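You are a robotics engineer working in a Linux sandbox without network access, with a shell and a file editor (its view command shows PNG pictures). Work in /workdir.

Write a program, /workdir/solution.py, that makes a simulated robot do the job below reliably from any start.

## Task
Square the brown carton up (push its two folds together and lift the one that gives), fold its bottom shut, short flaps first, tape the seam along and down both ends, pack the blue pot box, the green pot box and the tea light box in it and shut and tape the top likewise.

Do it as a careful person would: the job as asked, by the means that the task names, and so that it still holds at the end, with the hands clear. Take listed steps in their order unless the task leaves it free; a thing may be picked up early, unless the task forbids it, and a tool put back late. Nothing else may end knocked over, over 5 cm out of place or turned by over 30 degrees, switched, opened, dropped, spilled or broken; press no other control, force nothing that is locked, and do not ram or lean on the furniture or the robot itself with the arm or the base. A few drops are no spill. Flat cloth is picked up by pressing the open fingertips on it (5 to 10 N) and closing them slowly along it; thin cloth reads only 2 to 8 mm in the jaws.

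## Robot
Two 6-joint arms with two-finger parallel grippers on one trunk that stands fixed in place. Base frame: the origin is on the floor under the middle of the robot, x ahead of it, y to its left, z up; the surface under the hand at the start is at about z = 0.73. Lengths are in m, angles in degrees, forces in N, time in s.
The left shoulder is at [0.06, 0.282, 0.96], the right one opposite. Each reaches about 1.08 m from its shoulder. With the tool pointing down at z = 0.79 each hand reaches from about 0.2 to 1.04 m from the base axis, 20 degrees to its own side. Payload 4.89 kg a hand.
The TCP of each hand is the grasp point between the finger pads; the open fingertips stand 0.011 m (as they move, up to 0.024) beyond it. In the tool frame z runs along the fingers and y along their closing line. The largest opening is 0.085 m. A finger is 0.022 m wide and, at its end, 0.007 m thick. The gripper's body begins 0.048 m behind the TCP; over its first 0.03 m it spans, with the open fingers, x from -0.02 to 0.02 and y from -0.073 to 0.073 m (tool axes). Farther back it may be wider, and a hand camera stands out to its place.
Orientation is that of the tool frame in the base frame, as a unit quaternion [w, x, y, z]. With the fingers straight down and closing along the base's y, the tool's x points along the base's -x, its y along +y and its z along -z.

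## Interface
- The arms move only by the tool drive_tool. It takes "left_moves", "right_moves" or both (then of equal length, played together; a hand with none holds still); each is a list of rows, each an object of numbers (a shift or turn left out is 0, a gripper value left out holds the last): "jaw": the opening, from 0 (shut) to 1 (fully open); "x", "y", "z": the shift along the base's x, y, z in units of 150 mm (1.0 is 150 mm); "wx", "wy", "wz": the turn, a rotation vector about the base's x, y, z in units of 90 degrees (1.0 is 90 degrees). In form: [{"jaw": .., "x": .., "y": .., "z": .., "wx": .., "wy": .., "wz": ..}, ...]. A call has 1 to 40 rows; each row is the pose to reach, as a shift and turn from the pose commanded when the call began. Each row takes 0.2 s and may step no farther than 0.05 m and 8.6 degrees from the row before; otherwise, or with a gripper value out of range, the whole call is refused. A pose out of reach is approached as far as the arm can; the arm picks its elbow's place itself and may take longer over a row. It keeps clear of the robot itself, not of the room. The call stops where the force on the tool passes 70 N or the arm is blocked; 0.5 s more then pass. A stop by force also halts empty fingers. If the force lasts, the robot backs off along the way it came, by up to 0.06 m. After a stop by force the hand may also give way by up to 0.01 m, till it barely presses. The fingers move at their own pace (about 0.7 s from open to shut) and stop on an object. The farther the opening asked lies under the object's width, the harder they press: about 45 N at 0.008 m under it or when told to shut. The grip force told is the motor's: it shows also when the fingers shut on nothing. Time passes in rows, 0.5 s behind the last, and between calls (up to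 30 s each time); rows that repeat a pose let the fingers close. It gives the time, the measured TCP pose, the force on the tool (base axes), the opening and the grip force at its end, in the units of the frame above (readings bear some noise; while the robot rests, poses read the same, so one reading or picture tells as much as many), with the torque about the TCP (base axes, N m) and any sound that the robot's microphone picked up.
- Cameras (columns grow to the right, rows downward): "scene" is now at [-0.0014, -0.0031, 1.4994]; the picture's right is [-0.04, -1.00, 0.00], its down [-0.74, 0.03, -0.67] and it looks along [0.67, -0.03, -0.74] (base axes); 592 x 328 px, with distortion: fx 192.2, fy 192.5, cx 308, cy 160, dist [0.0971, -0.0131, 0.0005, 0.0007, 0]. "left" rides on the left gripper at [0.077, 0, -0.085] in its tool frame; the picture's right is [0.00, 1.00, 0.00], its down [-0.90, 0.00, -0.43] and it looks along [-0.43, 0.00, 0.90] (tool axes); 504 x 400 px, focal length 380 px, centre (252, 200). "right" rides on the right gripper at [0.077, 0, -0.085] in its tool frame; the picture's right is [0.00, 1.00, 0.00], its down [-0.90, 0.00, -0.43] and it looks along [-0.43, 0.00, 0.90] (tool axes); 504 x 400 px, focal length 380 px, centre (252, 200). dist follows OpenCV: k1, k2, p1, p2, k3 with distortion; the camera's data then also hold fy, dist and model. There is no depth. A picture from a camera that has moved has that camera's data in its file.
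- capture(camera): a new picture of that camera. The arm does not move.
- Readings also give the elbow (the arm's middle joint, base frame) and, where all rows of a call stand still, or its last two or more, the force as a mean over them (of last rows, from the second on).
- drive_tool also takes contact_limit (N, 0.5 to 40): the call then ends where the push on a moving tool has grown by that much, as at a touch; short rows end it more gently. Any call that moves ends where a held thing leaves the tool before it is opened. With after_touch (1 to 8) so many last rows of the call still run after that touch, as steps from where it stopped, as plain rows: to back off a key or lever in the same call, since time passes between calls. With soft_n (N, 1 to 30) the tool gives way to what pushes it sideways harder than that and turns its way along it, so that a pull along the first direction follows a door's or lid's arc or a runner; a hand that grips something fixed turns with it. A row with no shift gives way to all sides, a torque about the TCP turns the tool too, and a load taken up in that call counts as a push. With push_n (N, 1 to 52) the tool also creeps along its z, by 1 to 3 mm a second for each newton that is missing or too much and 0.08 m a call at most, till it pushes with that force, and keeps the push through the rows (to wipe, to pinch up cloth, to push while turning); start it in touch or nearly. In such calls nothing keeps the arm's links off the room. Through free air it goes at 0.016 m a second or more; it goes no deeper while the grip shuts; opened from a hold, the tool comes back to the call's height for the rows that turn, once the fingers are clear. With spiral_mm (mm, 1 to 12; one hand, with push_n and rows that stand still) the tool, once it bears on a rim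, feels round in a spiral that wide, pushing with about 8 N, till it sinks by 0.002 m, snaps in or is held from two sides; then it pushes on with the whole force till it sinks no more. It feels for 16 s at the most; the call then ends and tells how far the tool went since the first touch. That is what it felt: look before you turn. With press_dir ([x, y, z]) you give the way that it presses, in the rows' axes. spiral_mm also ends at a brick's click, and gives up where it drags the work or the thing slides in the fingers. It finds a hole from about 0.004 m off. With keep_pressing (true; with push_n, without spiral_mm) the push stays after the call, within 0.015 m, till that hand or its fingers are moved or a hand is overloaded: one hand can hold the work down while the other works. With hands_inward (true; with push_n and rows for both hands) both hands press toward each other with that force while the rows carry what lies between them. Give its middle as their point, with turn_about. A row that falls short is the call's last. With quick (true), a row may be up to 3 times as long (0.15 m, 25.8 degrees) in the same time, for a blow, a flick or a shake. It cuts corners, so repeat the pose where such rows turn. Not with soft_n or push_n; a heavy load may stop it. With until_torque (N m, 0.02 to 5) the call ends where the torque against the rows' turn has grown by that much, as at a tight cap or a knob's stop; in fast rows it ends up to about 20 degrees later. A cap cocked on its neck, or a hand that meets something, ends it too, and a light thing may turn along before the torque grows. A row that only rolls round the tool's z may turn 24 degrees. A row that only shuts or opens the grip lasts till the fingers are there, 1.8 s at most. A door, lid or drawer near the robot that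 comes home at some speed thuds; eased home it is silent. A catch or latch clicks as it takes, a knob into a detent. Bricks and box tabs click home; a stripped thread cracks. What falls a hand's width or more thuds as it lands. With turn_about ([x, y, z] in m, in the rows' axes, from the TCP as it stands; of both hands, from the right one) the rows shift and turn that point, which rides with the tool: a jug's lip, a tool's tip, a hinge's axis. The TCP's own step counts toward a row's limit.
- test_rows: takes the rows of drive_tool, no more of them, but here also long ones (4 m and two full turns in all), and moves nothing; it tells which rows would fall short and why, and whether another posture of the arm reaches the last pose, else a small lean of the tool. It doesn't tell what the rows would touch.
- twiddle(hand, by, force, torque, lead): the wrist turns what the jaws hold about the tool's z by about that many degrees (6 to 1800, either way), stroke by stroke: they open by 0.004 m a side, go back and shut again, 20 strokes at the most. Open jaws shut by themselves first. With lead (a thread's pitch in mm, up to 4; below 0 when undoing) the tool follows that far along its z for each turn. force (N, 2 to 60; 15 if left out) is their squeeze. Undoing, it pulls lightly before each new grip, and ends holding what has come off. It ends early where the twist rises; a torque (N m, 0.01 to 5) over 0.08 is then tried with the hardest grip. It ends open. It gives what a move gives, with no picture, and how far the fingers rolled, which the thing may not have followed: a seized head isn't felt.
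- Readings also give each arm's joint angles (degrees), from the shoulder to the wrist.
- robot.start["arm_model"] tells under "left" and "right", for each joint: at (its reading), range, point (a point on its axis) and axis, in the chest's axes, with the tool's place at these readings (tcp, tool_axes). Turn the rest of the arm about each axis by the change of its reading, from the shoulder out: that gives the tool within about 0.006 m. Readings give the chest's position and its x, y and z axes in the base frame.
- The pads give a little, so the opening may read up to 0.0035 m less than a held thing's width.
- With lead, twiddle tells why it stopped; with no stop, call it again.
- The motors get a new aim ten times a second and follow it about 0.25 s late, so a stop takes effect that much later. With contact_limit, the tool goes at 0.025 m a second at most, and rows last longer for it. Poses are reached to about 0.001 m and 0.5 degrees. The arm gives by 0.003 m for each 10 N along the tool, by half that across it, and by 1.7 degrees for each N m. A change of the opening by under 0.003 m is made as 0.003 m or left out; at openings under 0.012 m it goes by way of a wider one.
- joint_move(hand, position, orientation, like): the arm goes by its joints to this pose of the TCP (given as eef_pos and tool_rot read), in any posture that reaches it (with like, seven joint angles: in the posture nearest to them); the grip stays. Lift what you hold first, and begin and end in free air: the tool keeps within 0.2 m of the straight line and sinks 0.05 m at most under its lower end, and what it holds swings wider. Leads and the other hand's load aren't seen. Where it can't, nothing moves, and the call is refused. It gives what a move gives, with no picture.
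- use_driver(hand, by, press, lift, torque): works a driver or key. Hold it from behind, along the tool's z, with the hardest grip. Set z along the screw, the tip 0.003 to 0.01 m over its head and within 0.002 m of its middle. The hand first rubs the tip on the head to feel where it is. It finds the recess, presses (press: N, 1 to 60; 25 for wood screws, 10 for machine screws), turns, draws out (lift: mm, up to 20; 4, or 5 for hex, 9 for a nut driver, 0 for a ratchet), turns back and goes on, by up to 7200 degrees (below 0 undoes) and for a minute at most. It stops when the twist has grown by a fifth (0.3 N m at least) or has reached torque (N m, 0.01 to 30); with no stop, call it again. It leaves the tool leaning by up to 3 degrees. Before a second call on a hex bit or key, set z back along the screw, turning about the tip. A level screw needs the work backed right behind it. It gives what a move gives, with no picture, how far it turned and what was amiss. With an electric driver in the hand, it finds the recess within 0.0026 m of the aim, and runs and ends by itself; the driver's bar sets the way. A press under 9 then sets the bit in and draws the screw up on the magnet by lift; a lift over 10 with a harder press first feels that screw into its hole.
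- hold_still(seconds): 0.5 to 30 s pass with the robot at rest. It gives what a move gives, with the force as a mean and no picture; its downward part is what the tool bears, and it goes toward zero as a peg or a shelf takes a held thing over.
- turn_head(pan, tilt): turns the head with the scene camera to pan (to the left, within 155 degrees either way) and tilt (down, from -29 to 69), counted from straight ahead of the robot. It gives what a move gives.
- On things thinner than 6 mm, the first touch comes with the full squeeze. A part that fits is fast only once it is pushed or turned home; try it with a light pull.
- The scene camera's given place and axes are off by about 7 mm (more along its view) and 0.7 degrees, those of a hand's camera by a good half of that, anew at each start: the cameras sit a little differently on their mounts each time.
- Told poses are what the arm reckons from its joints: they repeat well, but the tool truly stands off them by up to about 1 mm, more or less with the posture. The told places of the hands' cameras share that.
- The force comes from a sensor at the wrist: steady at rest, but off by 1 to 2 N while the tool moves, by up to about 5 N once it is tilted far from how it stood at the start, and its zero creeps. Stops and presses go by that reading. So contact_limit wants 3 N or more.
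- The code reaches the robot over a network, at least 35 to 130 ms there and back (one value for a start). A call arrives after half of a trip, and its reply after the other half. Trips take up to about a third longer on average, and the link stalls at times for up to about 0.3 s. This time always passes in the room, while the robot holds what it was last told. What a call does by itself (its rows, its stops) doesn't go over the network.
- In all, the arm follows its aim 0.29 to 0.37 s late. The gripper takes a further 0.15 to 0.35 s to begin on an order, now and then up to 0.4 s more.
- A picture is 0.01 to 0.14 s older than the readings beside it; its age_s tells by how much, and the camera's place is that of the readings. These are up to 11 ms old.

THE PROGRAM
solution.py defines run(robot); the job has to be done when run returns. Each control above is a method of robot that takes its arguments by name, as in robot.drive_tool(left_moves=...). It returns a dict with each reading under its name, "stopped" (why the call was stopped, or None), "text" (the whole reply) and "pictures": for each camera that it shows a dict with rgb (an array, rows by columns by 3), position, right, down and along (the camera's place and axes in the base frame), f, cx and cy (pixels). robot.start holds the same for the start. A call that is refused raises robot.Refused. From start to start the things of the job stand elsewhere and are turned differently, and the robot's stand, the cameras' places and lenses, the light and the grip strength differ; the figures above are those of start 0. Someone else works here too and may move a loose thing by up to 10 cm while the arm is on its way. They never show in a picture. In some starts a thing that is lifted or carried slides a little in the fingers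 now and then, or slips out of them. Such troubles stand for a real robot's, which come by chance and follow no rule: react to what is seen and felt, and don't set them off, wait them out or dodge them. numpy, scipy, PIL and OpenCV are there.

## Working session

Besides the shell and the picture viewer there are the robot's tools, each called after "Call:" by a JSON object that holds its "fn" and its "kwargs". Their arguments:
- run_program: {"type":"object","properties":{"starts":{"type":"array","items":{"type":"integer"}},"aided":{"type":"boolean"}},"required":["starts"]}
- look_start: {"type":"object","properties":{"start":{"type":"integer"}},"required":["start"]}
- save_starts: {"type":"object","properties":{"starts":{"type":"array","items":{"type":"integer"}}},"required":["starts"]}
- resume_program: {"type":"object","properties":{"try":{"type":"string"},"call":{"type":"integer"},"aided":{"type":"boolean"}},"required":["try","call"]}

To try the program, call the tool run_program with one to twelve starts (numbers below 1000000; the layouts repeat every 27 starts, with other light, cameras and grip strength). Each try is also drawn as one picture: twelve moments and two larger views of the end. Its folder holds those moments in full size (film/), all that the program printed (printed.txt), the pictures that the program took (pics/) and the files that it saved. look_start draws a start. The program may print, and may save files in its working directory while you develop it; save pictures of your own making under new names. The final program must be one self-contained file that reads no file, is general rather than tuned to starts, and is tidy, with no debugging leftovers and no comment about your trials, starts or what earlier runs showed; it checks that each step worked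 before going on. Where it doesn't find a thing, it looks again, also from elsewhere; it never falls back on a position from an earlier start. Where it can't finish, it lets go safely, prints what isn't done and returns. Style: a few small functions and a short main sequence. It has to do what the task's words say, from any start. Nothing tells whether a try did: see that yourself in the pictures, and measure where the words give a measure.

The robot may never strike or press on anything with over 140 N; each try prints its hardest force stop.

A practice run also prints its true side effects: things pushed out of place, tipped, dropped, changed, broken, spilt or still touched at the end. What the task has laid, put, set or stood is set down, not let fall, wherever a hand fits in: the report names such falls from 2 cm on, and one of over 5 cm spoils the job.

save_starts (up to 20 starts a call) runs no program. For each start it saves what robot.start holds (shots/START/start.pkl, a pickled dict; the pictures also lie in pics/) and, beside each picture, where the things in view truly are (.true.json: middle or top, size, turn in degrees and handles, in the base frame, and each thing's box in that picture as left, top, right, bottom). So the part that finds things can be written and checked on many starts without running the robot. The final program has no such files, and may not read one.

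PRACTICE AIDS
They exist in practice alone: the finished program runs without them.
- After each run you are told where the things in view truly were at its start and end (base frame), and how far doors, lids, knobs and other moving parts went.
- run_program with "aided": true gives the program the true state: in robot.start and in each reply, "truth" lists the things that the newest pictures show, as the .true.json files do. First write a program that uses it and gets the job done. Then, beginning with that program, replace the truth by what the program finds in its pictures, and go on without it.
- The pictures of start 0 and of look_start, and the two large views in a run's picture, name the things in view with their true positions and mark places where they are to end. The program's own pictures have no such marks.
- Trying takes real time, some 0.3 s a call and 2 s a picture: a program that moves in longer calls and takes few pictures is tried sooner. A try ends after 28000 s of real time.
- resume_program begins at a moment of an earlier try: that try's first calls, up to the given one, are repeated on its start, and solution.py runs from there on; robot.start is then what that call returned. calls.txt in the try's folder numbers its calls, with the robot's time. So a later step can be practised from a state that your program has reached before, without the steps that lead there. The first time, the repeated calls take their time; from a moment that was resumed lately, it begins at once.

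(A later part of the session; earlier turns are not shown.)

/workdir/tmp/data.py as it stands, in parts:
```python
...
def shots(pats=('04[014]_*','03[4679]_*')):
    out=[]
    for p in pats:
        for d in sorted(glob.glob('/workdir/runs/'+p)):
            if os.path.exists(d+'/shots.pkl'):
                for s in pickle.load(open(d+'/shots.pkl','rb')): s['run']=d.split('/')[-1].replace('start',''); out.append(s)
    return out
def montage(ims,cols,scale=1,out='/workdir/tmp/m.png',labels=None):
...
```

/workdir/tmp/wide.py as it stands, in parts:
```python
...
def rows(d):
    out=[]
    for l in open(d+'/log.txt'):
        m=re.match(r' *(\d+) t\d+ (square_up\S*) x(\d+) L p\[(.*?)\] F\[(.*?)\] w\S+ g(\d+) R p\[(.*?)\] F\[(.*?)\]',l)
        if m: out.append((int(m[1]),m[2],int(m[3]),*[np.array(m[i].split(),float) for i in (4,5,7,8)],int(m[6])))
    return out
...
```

Call:
{"fn": "run_program", "kwargs": {"starts": [136,142,147,148,149,150,151,152], "aided": true}}

```text
start 136: the program ran to its end; ended at 842 s after 391 calls; force stops 0; side effects: pk lights on the floor; pk lights was dropped, not set down; picture: runs/056_start136/film.png
truly, at the start (base frame, m): blue pot box middle [0.371, 0.186, 0.763], turned 11.0 degrees; brown carton inside top [0.346, 0.483, 0.815], turned -86.0 degrees; green pot box middle [0.427, 0.103, 0.763], turned -118.0 degrees; tea light box middle [0.267, 0.111, 0.76], turned 95.0 degrees; brown carton left top flap middle [0.471, 0.521, 0.75], turned to 0.0 degrees (shut 90.0, open 0.0); brown carton left wall middle [0.388, 0.516, 0.75], turned to 2.0 degrees (shut 90.0, open 0.0); brown carton front top flap middle [0.477, 0.492, 0.744], turned to 0.0 degrees (shut 90.0, open 0.0); packing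 board middle [0.422, 0.474, 0.736], turned -90.0 degrees; brown carton left bottom flap middle [0.306, 0.51, 0.75], turned to 0.0 degrees (shut 90.0, open 0.0); red tape gun middle [0.42, 0.777, 0.771], turned -5.0 degrees; brown carton back top flap middle [0.486, 0.352, 0.753], turned to 0.0 degrees (shut 90.0, open 0.0); brown carton back wall middle [0.4, 0.346, 0.753], turned to 178.0 degrees (shut 90.0, open 0.0); brown carton back bottom flap middle [0.314, 0.34, 0.753], turned to 0.0 degrees (shut 90.0, open 0.0); carton leaflet middle [0.766, 0.366, 0.863], turned -86.0 degrees
truly, at the end (base frame, m): brown carton middle [0.559, 0.125, 0.794], turned -121.0 degrees; blue pot box middle [0.524, 0.146, 0.767], turned 59.0 degrees; brown carton inside top [0.497, 0.162, 0.75], turned -121.0 degrees; green pot box middle [0.468, 0.178, 0.767], turned 149.0 degrees; brown carton left top flap middle [0.549, 0.248, 0.877], turned to 1.3 degrees (shut 90.0, open 0.0); brown carton back top flap middle [0.411, 0.211, 0.868], turned to -50.1 degrees (shut 90.0, open 0.0); packing board middle [0.422, 0.474, 0.736], turned -90.0 degrees; brown carton left wall middle [0.549, 0.248, 0.794], turned to 88.7 degrees (shut 90.0, open 0.0); brown carton back wall middle [0.434, 0.197, 0.794], turned to 91.3 degrees (shut 90.0, open 0.0); brown carton left bottom flap middle [0.532, 0.218, 0.754], turned to 101.0 degrees (shut 90.0, open 0.0); carton leaflet middle [0.767, 0.366, 0.863], turned -86.0 degrees; brown carton front top flap middle [0.582, 0.111, 0.869], turned to -48.5 degrees (shut 90.0, open 0.0); brown carton back bottom flap middle [0.465, 0.178, 0.744], turned to 90.7 degrees (shut 90.0, open 0.0); brown carton right top flap middle [0.445, 0.074, 0.877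], turned to 1.4 degrees (shut 90.0, open 0.0); red tape gun middle [0.419, 0.777, 0.771], turned -5.0 degrees; brown carton front bottom flap middle [0.528, 0.144, 0.744], turned to 90.9 degrees (shut 90.0, open 0.0)
truly, parts that move: brown carton left top flap turns from 90 (shut) to 0 (open) degrees: 0 at the start, 0 to 4.5 on the way, 1.3 at the end; brown carton left wall turns from 90 (shut) to 0 (open) degrees: 2 at the start, 2 to 135 on the way, 88.7 at the end; brown carton front top flap turns from 90 (shut) to 0 (open) degrees: 0 at the start, -97.1 to 1 on the way, -48.5 at the end; brown carton left bottom flap turns from 90 (shut) to 0 (open) degrees: 0 at the start, 0 to 172 on the way, 101 at the end; brown carton back top flap turns from 90 (shut) to 0 (open) degrees: 0 at the start, -100 to 2.5 on the way, -50.1 at the end; brown carton back wall turns from 90 (shut) to 0 (open) degrees: 178 at the start, 45 to 178 on the way, 91.3 at the end; brown carton back bottom flap turns from 90 (shut) to 0 (open) degrees: 0 at the start, 0 to 90.9 on the way, 90.7 at the end; brown carton right wall turns from 90 (shut) to 0 (open) degrees: 2 at the start, 2 to 135 on the way, 88.7 at the end
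Stopped: the tea light box is not where it should be. Not done: pack the tea light box, fold the short flaps of the top, fold the long flaps of the top, tape the seam of the top, take the hands away.
35:the green pot box is not where it should be; 256:INJ blue; 257:the blue pot box is not where it should be; 294:INJ gree; 295:the green pot box is not where it should be; 333:INJ tea ; 334:the tea light box is not where it should be; 341:no tea light box; 341:the tea light box is not where it should be; 348:no tea light box; 352:the tea light box is not where it should be; 354:no tea light box; 365:the tea light box is not where it should be; 376:the tea light box is not where it should be; 387:the tea light box is not where it should be

start 142: the program ran to its end; ended at 782 s after 368 calls; force stops 0; side effects: pk green was dropped, not set down; pk lights was dropped, not set down; green pot box was let fall 7 cm into its place; tea light box was let fall 7 cm into its place; picture: runs/056_start142/film.png
truly, at the start (base frame, m): brown carton middle [0.691, 0.139, 0.744], turned -154.0 degrees; blue pot box middle [0.423, -0.204, 0.763], turned -179.0 degrees; brown carton inside top [0.671, 0.179, 0.815], turned -154.0 degrees; green pot box middle [0.416, -0.078, 0.763], turned -149.0 degrees; tea light box middle [0.334, -0.032, 0.76], turned 22.0 degrees; brown carton left bottom flap middle [0.681, 0.227, 0.75], turned to 0.0 degrees (shut 90.0, open 0.0); brown carton front bottom flap middle [0.653, 0.217, 0.744], turned to 0.0 degrees (shut 90.0, open 0.0); red tape gun middle [0.853, 0.336, 0.771], turned -49.0 degrees; brown carton left wall middle [0.718, 0.153, 0.75], turned to 2.0 degrees (shut 90.0, open 0.0); brown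 carton back bottom flap middle [0.527, 0.155, 0.753], turned to 0.0 degrees (shut 90.0, open 0.0); brown carton right top flap middle [0.574, -0.009, 0.746], turned to -0.0 degrees (shut 90.0, open 0.0); brown carton back top flap middle [0.603, 0.0, 0.753], turned to 0.0 degrees (shut 90.0, open 0.0); packing board middle [0.642, 0.118, 0.736], turned -134.0 degrees; carton leaflet middle [0.826, -0.121, 0.863], turned -137.0 degrees; brown carton right wall middle [0.538, 0.065, 0.746], turned to 2.0 degrees (shut 90.0, open 0.0); brown carton back wall middle [0.565, 0.078, 0.753], turned to 178.0 degrees (shut 90.0, open 0.0)
truly, at the end (base frame, m): brown carton middle [0.601, 0.094, 0.794], turned -134.0 degrees; brown carton back top flap middle [0.519, 0.164, 0.845], turned to 90.6 degrees (shut 90.0, open 0.0); brown carton back wall middle [0.493, 0.188, 0.794], turned to 92.6 degrees (shut 90.0, open 0.0); brown carton left top flap middle [0.595, 0.188, 0.835], turned to 100.4 degrees (shut 90.0, open 0.0); brown carton left wall middle [0.618, 0.215, 0.794], turned to 87.4 degrees (shut 90.0, open 0.0); brown carton front top flap middle [0.576, 0.118, 0.845], turned to 90.6 degrees (shut 90.0, open 0.0); brown carton right top flap middle [0.5, 0.094, 0.834], turned to 101.2 degrees (shut 90.0, open 0.0); brown carton back bottom flap middle [0.519, 0.164, 0.744], turned to 90.1 degrees (shut 90.0, open 0.0)
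truly, parts that move: brown carton left bottom flap turns from 90 (shut) to 0 (open) degrees: 0 at the start, 0 to 172 on the way, 96.5 at the end; brown carton front bottom flap turns from 90 (shut) to 0 (open) degrees: 0 at the start, 0 to 90.7 on the way, 90.1 at the end; brown carton left wall turns from 90 (shut) to 0 (open) degrees: 2 at the start, 2 to 135 on the way, 87.4 at the end; brown carton back bottom flap turns from 90 (shut) to 0 (open) degrees: 0 at the start, 0 to 90.7 on the way, 90.1 at the end; brown carton right top flap turns from 90 (shut) to 0 (open) degrees: -0 at the start, -0 to 172 on the way, 101.2 at the end; brown carton back top flap turns from 90 (shut) to 0 (open) degrees: 0 at the start, -98.7 to 90.7 on the way, 90.6 at the end; brown carton right wall turns from 90 (shut) to 0 (open) degrees: 2 at the start, 2 to 135 on the way, 87.4 at the end; brown carton back wall turns from 90 (shut) to 0 (open) degrees: 178 at the start, 45 to 178 on the way, 92.6 at the end
193:INJ blue; 194:the blue pot box is not where it should be; 234:INJ gree; 235:the green pot box is not where it should be; 253:INJ tea ; 254:the tea light box is not where it should be

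start 147: the program ran to its end; ended at 660 s after 310 calls; force stops 0; side effects: pk blue was dropped, not set down; pk green was dropped, not set down; blue pot box was let fall 22 cm into its place; green pot box was let fall 17 cm into its place; picture: runs/056_start147/film.png
truly, at the start (base frame, m): brown carton middle [0.813, 0.172, 0.744], turned -135.0 degrees; blue pot box middle [0.685, -0.178, 0.763], turned -57.0 degrees; brown carton inside top [0.781, 0.204, 0.815], turned -135.0 degrees; green pot box middle [0.494, 0.066, 0.763], turned 91.0 degrees; tea light box middle [0.44, -0.077, 0.76], turned 159.0 degrees; brown carton left bottom flap middle [0.776, 0.252, 0.75], turned to 0.0 degrees (shut 90.0, open 0.0); brown carton front bottom flap middle [0.752, 0.234, 0.744], turned to 0.0 degrees (shut 90.0, open 0.0); brown carton left wall middle [0.834, 0.194, 0.75], turned to 2.0 degrees (shut 90.0, open 0.0); brown carton back bottom flap middle [0.653, 0.135, 0.753], turned to 0.0 degrees (shut 90.0, open 0.0); brown carton right wall middle [0.692, 0.052, 0.746], turned to 2.0 degrees (shut 90.0, open 0.0); brown carton right top flap middle [0.75, -0.006, 0.746], turned to -0.0 degrees (shut 90.0, open 0.0); brown carton right bottom flap middle [0.634, 0.111, 0.746], turned to -0.0 degrees (shut 90.0, open 0.0); brown carton back wall middle [0.714, 0.074, 0.753], turned to 178.0 degrees (shut 90.0, open 0.0); brown carton back top flap middle [0.774, 0.013, 0.753], turned to 0.0 degrees (shut 90.0, open 0.0); packing board middle [0.77, 0.116, 0.736], turned -135.0 degrees; red tape gun middle [0.984, 0.331, 0.771], turned -50.0 degrees
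truly, at the end (base frame, m): brown carton middle [0.582, -0.088, 0.794], turned -142.0 degrees; blue pot box middle [0.56, 0.033, 0.78], turned -141.0 degrees; green pot box middle [0.494, -0.037, 0.781], turned 177.0 degrees; tea light box middle [0.947, -0.027, 0.748], turned -134.0 degrees; brown carton right top flap middle [0.457, -0.094, 0.877], turned to 1.4 degrees (shut 90.0, open 0.0); brown carton front top flap middle [0.599, -0.109, 0.868], turned to -50.1 degrees (shut 90.0, open 0.0); brown carton right wall middle [0.456, -0.094, 0.794], turned to 88.6 degrees (shut 90.0, open 0.0); brown carton back top flap middle [0.475, 0.045, 0.869], turned to -47.7 degrees (shut 90.0, open 0.0)
truly, parts that move: brown carton left bottom flap turns from 90 (shut) to 0 (open) degrees: 0 at the start, 0 to 172 on the way, 95.3 at the end; brown carton front bottom flap turns from 90 (shut) to 0 (open) degrees: 0 at the start, 0 to 91 on the way, 90.7 at the end; brown carton left wall turns from 90 (shut) to 0 (open) degrees: 2 at the start, 2 to 135 on the way, 88.6 at the end; brown carton back bottom flap turns from 90 (shut) to 0 (open) degrees: 0 at the start, 0 to 90.9 on the way, 90.6 at the end; brown carton right wall turns from 90 (shut) to 0 (open) degrees: 2 at the start, 2 to 135 on the way, 88.6 at the end; brown carton right top flap turns from 90 (shut) to 0 (open) degrees: -0 at the start, -0 to 1.8 on the way, 1.4 at the end; brown carton right bottom flap turns from 90 (shut) to 0 (open) degrees: -0 at the start, -0 to 172 on the way, 94.1 at the end; brown carton back wall turns from 90 (shut) to 0 (open) degrees: 178 at the start, 45 to 178 on the way, 91.4 at the end
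Stopped: out of reach, approached as far as the arm can: row 1 (row 1: joint 3 at its end (1 is at the shoulder); short by 0.012 m and 0.0 degrees). Not done: pack the tea light box, fold the short flaps of the top, fold the long flaps of the top, tape the seam of the top, take the hands away.
19:the green pot box is not where it should be; 50:the tea light box is not where it should be; 264:INJ blue; 265:the blue pot box is not where it should be; 282:INJ gree; 283:the green pot box is not where it should be; 297:the tea light box is not where it should be; 305:stop; 305:out of reach, approached as far as the arm can: row 1 (row 1: joint 3 at its end (1 is at the shoulder); short by 0.012 m and 0.0 degrees); 307:stop; 308:stop

start 148: the program ran to its end; ended at 577 s after 275 calls; force stops 0; side effects: pk green was dropped, not set down; pk blue was dropped, not set down; blue pot box was let fall 9 cm into its place; green pot box was let fall 24 cm into its place; picture: runs/056_start148/film.png
truly, at the start (base frame, m): brown carton middle [0.666, 0.175, 0.744], turned -134.0 degrees; blue pot box middle [0.286, -0.004, 0.763], turned -50.0 degrees; brown carton inside top [0.634, 0.206, 0.815], turned -134.0 degrees; green pot box middle [0.552, -0.173, 0.763], turned -22.0 degrees; tea light box middle [0.367, -0.13, 0.76], turned -86.0 degrees; brown carton right top flap middle [0.609, -0.004, 0.746], turned to -0.0 degrees (shut 90.0, open 0.0); brown carton back top flap middle [0.632, 0.015, 0.753], turned to 0.0 degrees (shut 90.0, open 0.0); brown carton right wall middle [0.549, 0.052, 0.746], turned to 2.0 degrees (shut 90.0, open 0.0); brown carton back wall middle [0.57, 0.074, 0.753], turned to 178.0 degrees (shut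 90.0, open 0.0); brown carton left bottom flap middle [0.628, 0.254, 0.75], turned to 0.0 degrees (shut 90.0, open 0.0); carton leaflet middle [0.831, -0.179, 0.863], turned -127.0 degrees; red tape gun middle [0.834, 0.338, 0.771], turned -49.0 degrees; brown carton front bottom flap middle [0.604, 0.235, 0.744], turned to 0.0 degrees (shut 90.0, open 0.0); brown carton back bottom flap middle [0.507, 0.134, 0.753], turned to 0.0 degrees (shut 90.0, open 0.0); packing board middle [0.625, 0.118, 0.736], turned -134.0 degrees; brown carton left wall middle [0.687, 0.197, 0.75], turned to 2.0 degrees (shut 90.0, open 0.0)
truly, at the end (base frame, m): brown carton middle [0.631, 0.065, 0.794], turned -133.0 degrees; green pot box middle [0.549, 0.034, 0.791], turned 137.0 degrees; tea light box middle [0.57, 0.122, 0.798], turned -43.0 degrees; brown carton back top flap middle [0.506, 0.181, 0.869], turned to -48.8 degrees (shut 90.0, open 0.0); brown carton left top flap middle [0.627, 0.165, 0.858], turned to 61.0 degrees (shut 90.0, open 0.0); brown carton back wall middle [0.526, 0.162, 0.794], turned to 90.2 degrees (shut 90.0, open 0.0); brown carton left wall middle [0.648, 0.188, 0.794], turned to 89.8 degrees (shut 90.0, open 0.0); brown carton right top flap middle [0.53, 0.061, 0.86], turned to 57.5 degrees (shut 90.0, open 0.0); brown carton left bottom flap middle [0.624, 0.162, 0.753], turned to 98.9 degrees (shut 90.0, open 0.0)
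truly, parts that move: brown carton right top flap turns from 90 (shut) to 0 (open) degrees: -0 at the start, -0 to 102.6 on the way, 57.5 at the end; brown carton back top flap turns from 90 (shut) to 0 (open) degrees: 0 at the start, -98.3 to 1.9 on the way, -48.8 at the end; brown carton right wall turns from 90 (shut) to 0 (open) degrees: 2 at the start, 2 to 135 on the way, 89.8 at the end; brown carton back wall turns from 90 (shut) to 0 (open) degrees: 178 at the start, 45 to 178 on the way, 90.2 at the end; brown carton left bottom flap turns from 90 (shut) to 0 (open) degrees: 0 at the start, 0 to 172 on the way, 98.9 at the end; brown carton front bottom flap turns from 90 (shut) to 0 (open) degrees: 0 at the start, 0 to 91.3 on the way, 90.7 at the end; brown carton back bottom flap turns from 90 (shut) to 0 (open) degrees: 0 at the start, 0 to 91.2 on the way, 90.7 at the end; brown carton left wall turns from 90 (shut) to 0 (open) degrees: 2 at the start, 2 to 135 on the way, 89.8 at the end
Stopped: stopped in row 26 (right hand): the force on the tool changed by as much as was asked; the commanded pose now lies on the row's line, as far along as the tool got. Not done: fold the short flaps of the top, fold the long flaps of the top, tape the seam of the top, take the hands away.
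blue pot box; 206:INJ blue; 207:the blue pot box is not where it should be; 223:INJ gree; 224:the green pot box is not where it should be; 240:INJ tea ; 241:the tea light box is not where it should be; 271:stop; 271:stopped in row 26 (right hand): the force on the tool changed by as much as was asked; the commanded pose now lies on the row's line, as far along as the tool got

start 149: the program ran to its end; ended at 492 s after 227 calls; force stops 1, the hardest at 71 N; side effects: pk green was dropped, not set down; pk blue was dropped, not set down; blue pot box was let fall 19 cm into its place; green pot box was let fall 22 cm into its place; picture: runs/056_start149/film.png
truly, at the start (base frame, m): brown carton middle [0.666, 0.148, 0.744], turned -112.0 degrees; blue pot box middle [0.407, -0.205, 0.763], turned 103.0 degrees; brown carton inside top [0.625, 0.164, 0.815], turned -112.0 degrees; green pot box middle [0.312, -0.027, 0.76], turned 39.0 degrees; tea light box middle [0.401, -0.111, 0.76], turned -135.0 degrees; brown carton left bottom flap middle [0.601, 0.206, 0.75], turned to 0.0 degrees (shut 90.0, open 0.0); carton leaflet middle [0.863, -0.188, 0.863], turned -127.0 degrees; brown carton left wall middle [0.677, 0.176, 0.75], turned to 2.0 degrees (shut 90.0, open 0.0); brown carton front bottom flap middle [0.586, 0.179, 0.744], turned to 0.0 degrees (shut 90.0, open 0.0); brown carton left top flap middle [0.754, 0.145, 0.75], turned to 0.0 degrees (shut 90.0, open 0.0); brown carton right top flap middle [0.68, -0.041, 0.746], turned to -0.0 degrees (shut 90.0, open 0.0); brown carton front top flap middle [0.746, 0.116, 0.744], turned to 0.0 degrees (shut 90.0, open 0.0); red tape gun middle [0.869, 0.269, 0.771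], turned -51.0 degrees; brown carton back top flap middle [0.695, -0.014, 0.753], turned to 0.0 degrees (shut 90.0, open 0.0); brown carton right wall middle [0.603, -0.011, 0.746], turned to 2.0 degrees (shut 90.0, open 0.0); packing board middle [0.653, 0.056, 0.736], turned -136.0 degrees
truly, at the end (base frame, m): brown carton middle [0.637, 0.003, 0.794], turned -142.0 degrees; blue pot box middle [0.606, 0.034, 0.767], turned 130.0 degrees; green pot box middle [0.416, 0.024, 0.763], turned 79.0 degrees; tea light box middle [0.401, -0.111, 0.76], turned -135.0 degrees; brown carton back top flap middle [0.528, 0.134, 0.869], turned to -48.8 degrees (shut 90.0, open 0.0); brown carton left top flap middle [0.67, 0.121, 0.877], turned to 1.1 degrees (shut 90.0, open 0.0); brown carton back wall middle [0.544, 0.113, 0.794], turned to 92.0 degrees (shut 90.0, open 0.0)
truly, parts that move: brown carton left bottom flap turns from 90 (shut) to 0 (open) degrees: 0 at the start, 0 to 172 on the way, 96.9 at the end; brown carton left wall turns from 90 (shut) to 0 (open) degrees: 2 at the start, 2 to 135 on the way, 88 at the end; brown carton front bottom flap turns from 90 (shut) to 0 (open) degrees: 0 at the start, 0 to 90.8 on the way, 90.5 at the end; brown carton left top flap turns from 90 (shut) to 0 (open) degrees: 0 at the start, 0 to 4.1 on the way, 1.1 at the end; brown carton right top flap turns from 90 (shut) to 0 (open) degrees: -0 at the start, -0 to 7.4 on the way, 7.4 at the end; brown carton front top flap turns from 90 (shut) to 0 (open) degrees: 0 at the start, -98.8 to 1.6 on the way, -49 at the end; brown carton back top flap turns from 90 (shut) to 0 (open) degrees: 0 at the start, -98.2 to 0.7 on the way, -48.8 at the end; brown carton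 right wall turns from 90 (shut) to 0 (open) degrees: 2 at the start, 2 to 135 on the way, 88 at the end
Stopped: stopped in row 4 (left hand): the force on the tool passed its limit at 71 N (the readings are from after the stop); the commanded pose is now the measured one. Not done: pack the green pot box, pack the tea light box, fold the short flaps of the top, fold the long flaps of the top, tape the seam of the top, take the hands away.
198:INJ blue; 199:the blue pot box is not where it should be; 214:INJ gree; 215:the green pot box is not where it should be; 223:stop; 223:stopped in row 4 (left hand): the force on the tool passed its limit at 71 N (the readings are from after the stop); the commanded pose is now the measured one

start 150: the program ran to its end; ended at 513 s after 243 calls; force stops 0; side effects: pk blue was dropped, not set down; blue pot box was let fall 16 cm into its place; picture: runs/056_start150/film.png
truly, at the start (base frame, m): blue pot box middle [0.576, -0.217, 0.763], turned 35.0 degrees; brown carton inside top [0.704, 0.208, 0.815], turned -136.0 degrees; green pot box middle [0.588, -0.11, 0.763], turned 92.0 degrees; tea light box middle [0.409, -0.107, 0.76], turned -112.0 degrees; brown carton left bottom flap middle [0.699, 0.256, 0.75], turned to 0.0 degrees (shut 90.0, open 0.0); brown carton front bottom flap middle [0.675, 0.238, 0.744], turned to 0.0 degrees (shut 90.0, open 0.0); brown carton left wall middle [0.757, 0.197, 0.75], turned to 2.0 degrees (shut 90.0, open 0.0); brown carton back bottom flap middle [0.575, 0.14, 0.753], turned to 0.0 degrees (shut 90.0, open 0.0); brown carton right top flap middle [0.671, -0.001, 0.746], turned to -0.0 degrees (shut 90.0, open 0.0); packing board middle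 [0.692, 0.12, 0.736], turned -136.0 degrees; brown carton back top flap middle [0.695, 0.017, 0.753], turned to 0.0 degrees (shut 90.0, open 0.0); brown carton back wall middle [0.635, 0.079, 0.753], turned to 178.0 degrees (shut 90.0, open 0.0); carton leaflet middle [0.92, -0.144, 0.863], turned -144.0 degrees; brown carton left top flap middle [0.814, 0.138, 0.75], turned to 0.0 degrees (shut 90.0, open 0.0); red tape gun middle [0.908, 0.333, 0.771], turned -51.0 degrees; brown carton front top flap middle [0.795, 0.114, 0.744], turned to 0.0 degrees (shut 90.0, open 0.0)
truly, at the end (base frame, m): brown carton middle [0.631, 0.079, 0.794], turned -135.0 degrees; blue pot box middle [0.617, -0.269, 0.757], turned 16.0 degrees; brown carton inside top [0.58, 0.13, 0.75], turned -135.0 degrees; green pot box middle [0.588, -0.11, 0.763], turned 92.0 degrees; tea light box middle [0.41, -0.107, 0.76], turned -112.0 degrees; brown carton back top flap middle [0.507, 0.196, 0.868], turned to -48.9 degrees (shut 90.0, open 0.0); brown carton left top flap middle [0.65, 0.199, 0.877], turned to 1.4 degrees (shut 90.0, open 0.0); brown carton back wall middle [0.526, 0.177, 0.794], turned to 92.1 degrees (shut 90.0, open 0.0); brown carton left wall middle [0.651, 0.2, 0.794], turned to 87.9 degrees (shut 90.0, open 0.0); brown carton right top flap middle [0.507, 0.057, 0.877], turned to 1.5 degrees (shut 90.0, open 0.0); brown carton back bottom flap middle [0.551, 0.152, 0.744], turned to 90.7 degrees (shut 90.0, open 0.0); brown carton left bottom flap middle [0.626, 0.174, 0.753], turned to 98.3 degrees (shut 90.0, open 0.0)
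truly, parts that move: brown carton left bottom flap turns from 90 (shut) to 0 (open) degrees: 0 at the start, 0 to 172 on the way, 98.3 at the end; brown carton front bottom flap turns from 90 (shut) to 0 (open) degrees: 0 at the start, 0 to 90.8 on the way, 90.6 at the end; brown carton left wall turns from 90 (shut) to 0 (open) degrees: 2 at the start, 2 to 135 on the way, 87.9 at the end; brown carton back bottom flap turns from 90 (shut) to 0 (open) degrees: 0 at the start, 0 to 90.8 on the way, 90.7 at the end; brown carton right top flap turns from 90 (shut) to 0 (open) degrees: -0 at the start, -0 to 2.6 on the way, 1.5 at the end; brown carton back top flap turns from 90 (shut) to 0 (open) degrees: 0 at the start, -98.2 to 0.7 on the way, -48.9 at the end; brown carton back wall turns from 90 (shut) to 0 (open) degrees: 178 at the start, 45 to 178 on the way, 92.1 at the end; brown carton left top flap turns from 90 (shut) to 0 (open) degrees: 0 at the start, 0 to 2.9 on the way, 1.4 at the end
Stopped: the blue pot box is not where it should be. Not done: pack the blue pot box, pack the green pot box, pack the tea light box, fold the short flaps of the top, fold the long flaps of the top, tape the seam of the top, take the hands away.
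194:INJ blue; 195:the blue pot box is not where it should be; 202:no blue pot box; 202:the blue pot box is not where it should be; 204:no blue pot box; 212:no blue pot box; 212:the blue pot box is not where it should be; 214:no blue pot box; 221:no blue pot box; 221:the blue pot box is not where it should be; 228:no blue pot box; 228:the blue pot box is not where it should be; 235:no blue pot box; 239:the blue pot box is not where it should be

start 151: the program ran to its end; ended at 645 s after 288 calls; force stops 0; side effects: pk lights was dropped, not set down; blue pot box was let fall 4 cm into its place; tea light box was let fall 15 cm into its place; picture: runs/056_start151/film.png
truly, at the start (base frame, m): blue pot box middle [0.485, -0.163, 0.763], turned 98.0 degrees; brown carton inside top [0.718, 0.198, 0.815], turned -134.0 degrees; green pot box middle [0.536, -0.266, 0.763], turned 73.0 degrees; tea light box middle [0.449, 0.006, 0.76], turned 79.0 degrees; brown carton back bottom flap middle [0.59, 0.127, 0.753], turned to 0.0 degrees (shut 90.0, open 0.0); brown carton front bottom flap middle [0.688, 0.227, 0.744], turned to 0.0 degrees (shut 90.0, open 0.0); brown carton left bottom flap middle [0.712, 0.246, 0.75], turned to 0.0 degrees (shut 90.0, open 0.0); brown carton right bottom flap middle [0.572, 0.103, 0.746], turned to -0.0 degrees (shut 90.0, open 0.0); brown carton right top flap middle [0.69, -0.012, 0.746], turned to -0.0 degrees (shut 90.0, open 0.0); brown carton back top flap middle [0.714, 0.007, 0.753], turned to 0.0 degrees (shut 90.0, open 0.0); brown carton right wall middle [0.631, 0.045, 0.746], turned to 2.0 degrees (shut 90.0, open 0.0); brown carton back wall middle [0.652, 0.067, 0.753], turned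 to 178.0 degrees (shut 90.0, open 0.0); brown carton left wall middle [0.771, 0.189, 0.75], turned to 2.0 degrees (shut 90.0, open 0.0); packing board middle [0.708, 0.11, 0.736], turned -134.0 degrees; carton leaflet middle [0.939, -0.134, 0.863], turned -129.0 degrees; brown carton left top flap middle [0.83, 0.131, 0.75], turned to 0.0 degrees (shut 90.0, open 0.0)
truly, at the end (base frame, m): brown carton middle [0.647, 0.036, 0.794], turned -135.0 degrees; tea light box middle [0.598, 0.078, 0.806], turned 127.0 degrees; brown carton back top flap middle [0.522, 0.152, 0.868], turned to -49.6 degrees (shut 90.0, open 0.0); brown carton back wall middle [0.541, 0.133, 0.794], turned to 92.2 degrees (shut 90.0, open 0.0); brown carton left top flap middle [0.644, 0.134, 0.858], turned to 62.0 degrees (shut 90.0, open 0.0); brown carton left wall middle [0.666, 0.157, 0.794], turned to 87.8 degrees (shut 90.0, open 0.0)
truly, parts that move: brown carton back bottom flap turns from 90 (shut) to 0 (open) degrees: 0 at the start, 0 to 90.7 on the way, 90.5 at the end; brown carton front bottom flap turns from 90 (shut) to 0 (open) degrees: 0 at the start, 0 to 90.8 on the way, 90.6 at the end; brown carton left bottom flap turns from 90 (shut) to 0 (open) degrees: 0 at the start, 0 to 172 on the way, 100.1 at the end; brown carton right bottom flap turns from 90 (shut) to 0 (open) degrees: -0 at the start, -0 to 172 on the way, 96.3 at the end; brown carton right top flap turns from 90 (shut) to 0 (open) degrees: -0 at the start, -0 to 102.9 on the way, 57.9 at the end; brown carton back top flap turns from 90 (shut) to 0 (open) degrees: 0 at the start, -99.3 to 1 on the way, -49.6 at the end; brown carton right wall turns from 90 (shut) to 0 (open) degrees: 2 at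 the start, 2 to 135 on the way, 87.8 at the end; brown carton back wall turns from 90 (shut) to 0 (open) degrees: 178 at the start, 45 to 178 on the way, 92.2 at the end
Stopped: stopped in row 26 (right hand): the force on the tool changed by as much as was asked; the commanded pose now lies on the row's line, as far along as the tool got. Not done: fold the short flaps of the top, fold the long flaps of the top, tape the seam of the top, take the hands away.
218:INJ blue; 219:the blue pot box is not where it should be; 234:INJ gree; 235:the green pot box is not where it should be; 275:INJ tea ; 276:the tea light box is not where it should be; 284:stop; 284:stopped in row 26 (right hand): the force on the tool changed by as much as was asked; the commanded pose now lies on the row's line, as far along as the tool got

start 152: the program ran to its end; ended at 664 s after 301 calls; force stops 0; side effects: pk blue was dropped, not set down; pk green was dropped, not set down; blue pot box was let fall 29 cm into its place; green pot box was let fall 6 cm into its place; picture: runs/056_start152/film.png
truly, at the start (base frame, m): blue pot box middle [0.682, -0.169, 0.763], turned 38.0 degrees; brown carton inside top [0.718, 0.168, 0.815], turned -128.0 degrees; green pot box middle [0.569, -0.239, 0.763], turned 9.0 degrees; tea light box middle [0.486, -0.024, 0.76], turned 140.0 degrees; brown carton right top flap middle [0.715, -0.044, 0.746], turned to -0.0 degrees (shut 90.0, open 0.0); brown carton left bottom flap middle [0.707, 0.215, 0.75], turned to 0.0 degrees (shut 90.0, open 0.0); brown carton right wall middle [0.65, 0.006, 0.746], turned to 2.0 degrees (shut 90.0, open 0.0); brown carton front bottom flap middle [0.685, 0.194, 0.744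], turned to 0.0 degrees (shut 90.0, open 0.0); brown carton back top flap middle [0.736, -0.022, 0.753], turned to 0.0 degrees (shut 90.0, open 0.0); brown carton back wall middle [0.668, 0.03, 0.753], turned to 178.0 degrees (shut 90.0, open 0.0); brown carton back bottom flap middle [0.6, 0.083, 0.753], turned to 0.0 degrees (shut 90.0, open 0.0); brown carton left wall middle [0.772, 0.165, 0.75], turned to 2.0 degrees (shut 90.0, open 0.0); brown carton right bottom flap middle [0.584, 0.057, 0.746], turned to -0.0 degrees (shut 90.0, open 0.0); packing board middle [0.742, 0.087, 0.736], turned -137.0 degrees; brown carton left top flap middle [0.837, 0.115, 0.75], turned to 0.0 degrees (shut 90.0, open 0.0); brown carton front top flap middle [0.822, 0.088, 0.744], turned to 0.0 degrees (shut 90.0, open 0.0)
truly, at the end (base frame, m): brown carton middle [0.637, -0.036, 0.794], turned -140.0 degrees; tea light box middle [0.572, 0.006, 0.806], turned -46.0 degrees; brown carton back top flap middle [0.524, 0.092, 0.869], turned to -48.7 degrees (shut 90.0, open 0.0)
truly, parts that move: brown carton right top flap turns from 90 (shut) to 0 (open) degrees: -0 at the start, -0 to 102.2 on the way, 57.6 at the end; brown carton left bottom flap turns from 90 (shut) to 0 (open) degrees: 0 at the start, 0 to 172 on the way, 99.9 at the end; brown carton right wall turns from 90 (shut) to 0 (open) degrees: 2 at the start, 2 to 135 on the way, 87.9 at the end; brown carton front bottom flap turns from 90 (shut) to 0 (open) degrees: 0 at the start, 0 to 90.9 on the way, 90.4 at the end; brown carton back top flap turns from 90 (shut) to 0 (open) degrees: 0 at the start, -97.5 to 1.1 on the way, -48.7 at the end; brown carton back wall turns from 90 (shut) to 0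 (open) degrees: 178 at the start, 45 to 178 on the way, 92.1 at the end; brown carton back bottom flap turns from 90 (shut) to 0 (open) degrees: 0 at the start, 0 to 90.7 on the way, 90.5 at the end; brown carton left wall turns from 90 (shut) to 0 (open) degrees: 2 at the start, 2 to 135 on the way, 87.9 at the end
Stopped: stopped in row 26 (right hand): the force on the tool changed by as much as was asked; the commanded pose now lies on the row's line, as far along as the tool got. Not done: fold the short flaps of the top, fold the long flaps of the top, tape the seam of the top, take the hands away.
14:the tea light box is not where it should be; 225:INJ blue; 226:the blue pot box is not where it should be; 243:INJ gree; 244:the green pot box is not where it should be; 260:INJ tea ; 261:the tea light box is not where it should be; 291:the open carton spread is not where it should be; 297:stop; 297:stopped in row 26 (right hand): the force on the tool changed by as much as was asked; the commanded pose now lies on the row's line, as far along as the tool got
```

```bash
cd /workdir; for f in runs/04[4-9]_*/log.txt runs/05[0-5]_*/log.txt; do grep -H -B1 "left the tool" $f | grep -v "^--" | sed 's/runs\///; s/\/log.txt//; s/F\[[^]]*\]//g; s/STOP stopped in//; s/: the held.*//' | cut -c1-170; done 2>/dev/null | grep -v "=>" | head -70
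```

```text
045_start82-253 t556 turn_over>tip>feel x3 L p[0.548 0.233 0.84 ]  w0.0449 g4 R p[0.428 0.021 0.839]  w0.0435 g2  
045_start82:254 t557 turn_over>tip x3 L p[0.558 0.256 0.84 ]  w0.0428 g0 R p[ 0.416 -0.001  0.842]  w0.0428 g0  row 3 (left hand)
047_start110-160 t362 turn_over>tip>feel x3 L p[0.66  0.1   0.823]  w0.0435 g1 R p[ 0.493 -0.079  0.823]  w0.0449 g3  
047_start110:161 t362 turn_over>tip x3 L p[0.675 0.117 0.822]  w0.0428 g0 R p[ 0.475 -0.096  0.823]  w0.0432 g0  row 3 (right hand)
047_start112-312 t708 tape>take x6 L p[0.786 0.374 0.859]  w0.0221 g21  
047_start112:313 t712 tape>start_tape>travel x24 L p[0.764 0.381 0.9  ]  w0.0000 g17  row 6 (left hand)
047_start112-369 t814 tape>let_go_of_seam x8 R p[ 0.608 -0.004  0.939]  w0.0851 g0  
047_start112:370 t819 tape>put_down>travel x21 L p[0.784 0.374 0.869]  w0.0000 g18  row 20 (left hand)
047_start114-145 t326 tape>let_go_of_seam x8 R p[ 0.63  -0.046  1.008]  w0.0852 g0  
047_start114:146 t331 tape>put_down>travel x22 L p[0.785 0.316 0.86 ]  w0.0000 g24  row 22 (left hand)
047_start114-188 t413 turn_over>tip>feel x3 L p[0.675 0.151 0.827]  w0.0444 g4 R p[ 0.512 -0.03   0.825]  w0.0444 g2  
047_start114:189 t414 turn_over>tip x3 L p[0.687 0.164 0.826]  w0.0432 g0 R p[ 0.497 -0.043  0.826]  w0.0432 g0  row 3 (right hand)
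047_start114-204 t442 turn_over>tip>feel x3 L p[0.676 0.15  0.841]  w0.0439 g2 R p[ 0.51  -0.028  0.84 ]  w0.0444 g4  
047_start114:205 t443 turn_over>tip x3 L p[0.691 0.168 0.84 ]  w0.0432 g0 R p[ 0.493 -0.048  0.84 ]  w0.0432 g0  row 3 (right hand)
047_start115-122 t278 tape>end_tape>roll x3 L p[0.715 0.275 1.048]  w0.0221 g43  heard: snap
047_start115:123 t281 tape>end_tape>roll x12 L p[0.747 0.308 1.081]  w0.0000 g35  row 10 (left hand)
047_start120-210 t469 turn_over>tip>feel x3 L p[0.681 0.126 0.841]  w0.0435 g2 R p[ 0.51 -0.05  0.84]  w0.0443 g4  
047_start120:211 t470 turn_over>tip x3 L p[0.698 0.145 0.84 ]  w0.0429 g0 R p[ 0.492 -0.071  0.841]  w0.0424 g0  row 3 (right hand)
047_start122-178 t404 turn_over>tip>feel x3 L p[0.677 0.132 0.838]  w0.0429 g3 R p[ 0.508 -0.045  0.835]  w0.0435 g0  
047_start122:179 t406 turn_over>tip x3 L p[0.692 0.149 0.837]  w0.0416 g0 R p[ 0.491 -0.064  0.837]  w0.0435 g0  row 3 (left hand)
047_start123- 79 t206 tape>take x6 L p[0.854 0.372 0.859]  w0.0220 g31  
047_start123: 80 t211 tape>start_tape>travel x20 L p[0.705 0.297 1.014]  w0.0000 g24  row 16 (left hand)
047_start123-199 t466 pack>carry>take>set_fingers x6 R p[ 0.577 -0.217  0.788]  w0.0536 g9  
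047_start123:200 t468 pack>carry>take x6 R p[ 0.577 -0.217  0.87 ]  w0.0505 g0  row 6 (right hand)
047_start124-197 t434 turn_over>tip>feel x3 L p[0.673 0.147 0.839]  w0.0436 g2 R p[ 0.51  -0.036  0.839]  w0.0440 g3  
047_start124:198 t436 turn_over>tip x3 L p[0.689 0.166 0.838]  w0.0428 g0 R p[ 0.495 -0.055  0.838]  w0.0432 g0  row 3 (right hand)
047_start125-190 t417 turn_over>tip>feel x3 L p[0.674 0.14  0.827]  w0.0443 g3 R p[ 0.505 -0.036  0.824]  w0.0437 g0  
047_start125:191 t419 turn_over>tip x3 L p[0.693 0.159 0.825]  w0.0428 g0 R p[ 0.485 -0.055  0.826]  w0.0428 g0  row 3 (left hand)
048_start115-170 t380 turn_over>tip>feel x3 L p[0.638 0.195 0.838]  w0.0436 g2 R p[0.468 0.018 0.838]  w0.0446 g5  
048_start115:171 t381 turn_over>tip x3 L p[0.653 0.213 0.839]  w0.0432 g0 R p[0.453 0.    0.838]  w0.0432 g0  row 3 (right hand)
048_start115-190 t433 pack>carry>take x6 R p[ 0.422 -0.204  0.873]  w0.0531 g11  
048_start115:191 t435 pack>carry>put_down>travel x15 R p[ 0.506 -0.106  0.978]  w0.0505 g0  row 7 (right hand)
048_start115-247 t552 pack>carry>take>set_fingers x6 R p[ 0.322 -0.038  0.78 ]  w0.0413 g11  
048_start115:248 t554 pack>carry>take x6 R p[ 0.322 -0.038  0.838]  w0.0380 g0  row 5 (right hand)
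048_start115-311 t708 tape>take x6 L p[0.794 0.377 0.859]  w0.0221 g43  
048_start115:312 t711 tape>start_tape>travel x28 L p[0.753 0.363 0.915]  w0.0000 g35  row 5 (left hand)
048_start126-171 t376 turn_over>tip>feel x3 L p[0.641 0.179 0.839]  w0.0435 g2 R p[0.472 0.001 0.838]  w0.0445 g4  
048_start126:172 t377 turn_over>tip x3 L p[0.655 0.197 0.838]  w0.0428 g0 R p[ 0.455 -0.017  0.838]  w0.0432 g0  row 3 (right hand)
048_start128-184 t411 turn_over>tip>feel x3 L p[0.657 0.174 0.825]  w0.0445 g4 R p[ 0.495 -0.009  0.823]  w0.0436 g2  
048_start128:185 t412 turn_over>tip x3 L p[0.673 0.191 0.825]  w0.0428 g0 R p[ 0.477 -0.027  0.825]  w0.0419 g0  row 3 (left hand)
048_start129-210 t458 turn_over>tip>feel x3 L p[0.676 0.135 0.84 ]  w0.0431 g1 R p[ 0.501 -0.035  0.84 ]  w0.0449 g4  
048_start129:211 t459 turn_over>tip x3 L p[0.694 0.155 0.84 ]  w0.0429 g0 R p[ 0.481 -0.056  0.84 ]  w0.0431 g0  row 3 (right hand)
048_start130-197 t431 turn_over>tip>feel x3 L p[0.601 0.196 0.836]  w0.0432 g1 R p[0.423 0.028 0.835]  w0.0448 g3  
048_start130:198 t433 turn_over>tip x3 L p[0.62  0.215 0.837]  w0.0429 g0 R p[0.403 0.008 0.835]  w0.0435 g0  row 3 (right hand)
048_start132-163 t372 turn_over>tip>feel x3 L p[0.655 0.184 0.825]  w0.0444 g3 R p[ 0.496 -0.003  0.823]  w0.0439 g2  
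048_start132:164 t373 turn_over>tip x3 L p[0.67  0.202 0.823]  w0.0428 g0 R p[ 0.479 -0.021  0.823]  w0.0432 g0  row 3 (left hand)
048_start132-178 t399 turn_over>tip>feel x3 L p[0.655 0.183 0.838]  w0.0437 g2 R p[ 0.494 -0.002  0.838]  w0.0449 g3  
048_start132:179 t400 turn_over>tip x3 L p[0.671 0.203 0.838]  w0.0428 g0 R p[ 0.477 -0.023  0.837]  w0.0432 g0  row 3 (right hand)
048_start132:346 t792 tape>put_down x6 L p[0.813 0.338 0.824]  w0.0000 g18  row 4 (left hand)
053_start137-163 t378 turn_over>tip>feel x3 L p[0.677 0.113 0.827]  w0.0445 g4 R p[ 0.514 -0.07   0.825]  w0.0439 g3  
053_start137:164 t380 turn_over>tip x3 L p[0.691 0.127 0.826]  w0.0411 g0 R p[ 0.497 -0.085  0.826]  w0.0432 g0  row 3 (right hand)
053_start140- 77 t205 tape>take x6 L p[0.799 0.365 0.858]  w0.0220 g27  
053_start140: 78 t211 tape>start_tape>travel x40 L p[0.768 0.348 0.958]  w0.0000 g22  row 10 (left hand)
053_start140-165 t382 turn_over>tip>feel x3 L p[0.686 0.205 0.827]  w0.0435 g2 R p[0.521 0.024 0.826]  w0.0435 g3  
053_start140:166 t383 turn_over>tip x3 L p[0.702 0.222 0.826]  w0.0428 g0 R p[0.503 0.006 0.826]  w0.0336 g0  row 3 (right hand)
053_start140-180 t408 turn_over>tip>feel x3 L p[0.687 0.204 0.839]  w0.0435 g2 R p[0.52  0.026 0.84 ]  w0.0440 g4  
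053_start140:181 t410 turn_over>tip x3 L p[0.701 0.219 0.84 ]  w0.0428 g0 R p[0.506 0.008 0.839]  w0.0428 g0  row 3 (right hand)
053_start140-222 t511 pack>carry>take x6 R p[ 0.411 -0.153  0.875]  w0.0532 g12  
053_start140:223 t514 pack>carry>put_down>travel x22 R p[ 0.473 -0.093  0.963]  w0.0484 g0  row 9 (right hand)
053_start140-234 t535 pack>carry>take x6 R p[ 0.457 -0.113  0.875]  w0.0536 g12  
053_start140:235 t538 pack>carry>put_down>travel x22 R p[ 0.536 -0.01   0.98 ]  w0.0496 g0  row 12 (right hand)
053_start140-266 t608 pack>carry>take x6 R p[ 0.357 -0.016  0.868]  w0.0416 g12  
053_start140:267 t611 pack>carry>put_down>travel x23 R p[0.428 0.025 0.984]  w0.0384 g0  row 12 (right hand)
053_start141-318 t742 tape>take x6 L p[0.783 0.315 0.859]  w0.0220 g45  
053_start141:319 t747 tape>start_tape>travel x27 L p[0.711 0.309 1.033]  w0.0000 g34  row 7 (left hand)
053_start145-200 t442 turn_over>tip>feel x3 L p[0.644 0.223 0.825]  w0.0439 g3 R p[0.479 0.044 0.824]  w0.0449 g3  
053_start145:201 t442 turn_over>tip x3 L p[0.66  0.24  0.824]  w0.0428 g0 R p[0.462 0.026 0.824]  w0.0432 g0  row 3 (right hand)
```

```bash
cd /workdir; export OMP_NUM_THREADS=1; cat tmp/data.py; python3 - <<'E'
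import sys; sys.path.insert(0,'/workdir/tmp')
from data import *
ims=[];L=[]
for run,ns in (('056_start150',(196,204,235)),('056_start136',(335,348,354)),('056_start149',(216,221)),('056_start147',(298,))):
    S=shots([run])
    for n in ns:
        s=next(s for s in S if s['n']>=n); ims.append(s['pic']['rgb']); L.append('%s %d'%(run[-3:],s['n']))
        nm=s.get('shape'); t=s['truth'].get(nm,{}); print(run,s['n'],nm,t.get('centre'),t.get('yaw'),t.get('tilt'))
montage(ims,3,1,labels=L)
E
```

```text
import pickle,glob,collections,os
def shots(pats=('04[014]_*','03[4679]_*')):
    out=[]
    for p in pats:
        for d in sorted(glob.glob('/workdir/runs/'+p)):
            if os.path.exists(d+'/shots.pkl'):
                for s in pickle.load(open(d+'/shots.pkl','rb')): s['run']=d.split('/')[-1].replace('start',''); out.append(s)
    return out
def montage(ims,cols,scale=1,out='/workdir/tmp/m.png',labels=None):
    import cv2,numpy as np
    ims=[cv2.resize(np.ascontiguousarray(i[...,::-1] if i.ndim==3 else np.dstack([i]*3)),None,fx=scale,fy=scale,interpolation=cv2.INTER_AREA) for i in ims]
    H=max(i.shape[0] for i in ims); W=max(i.shape[1] for i in ims); m=np.zeros(((len(ims)+cols-1)//cols*H,cols*W,3),np.uint8)
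    for k,im in enumerate(ims):
        if labels: cv2.putText(im,str(labels[k]),(3,13),0,0.42,(0,255,255),1)
        m[k//cols*H:k//cols*H+im.shape[0],k%cols*W:k%cols*W+im.shape[1]]=im
    cv2.imwrite(out,m)
056_start150 197 blue pot box [0.617, -0.269, 0.757] 16.0 90
056_start150 204 blue pot box [0.617, -0.269, 0.757] 16.0 90
056_start150 235 blue pot box [0.617, -0.269, 0.757] 16.0 90
056_start136 336 tea light box None None None
056_start136 348 tea light box None None None
056_start136 354 tea light box None None None
056_start149 217 green pot box [0.416, 0.024, 0.763] 79.0 0
056_start149 222 green pot box [0.416, 0.024, 0.763] 79.0 0
056_start147 299 tea light box [0.947, -0.027, 0.748] -134.0 0
```

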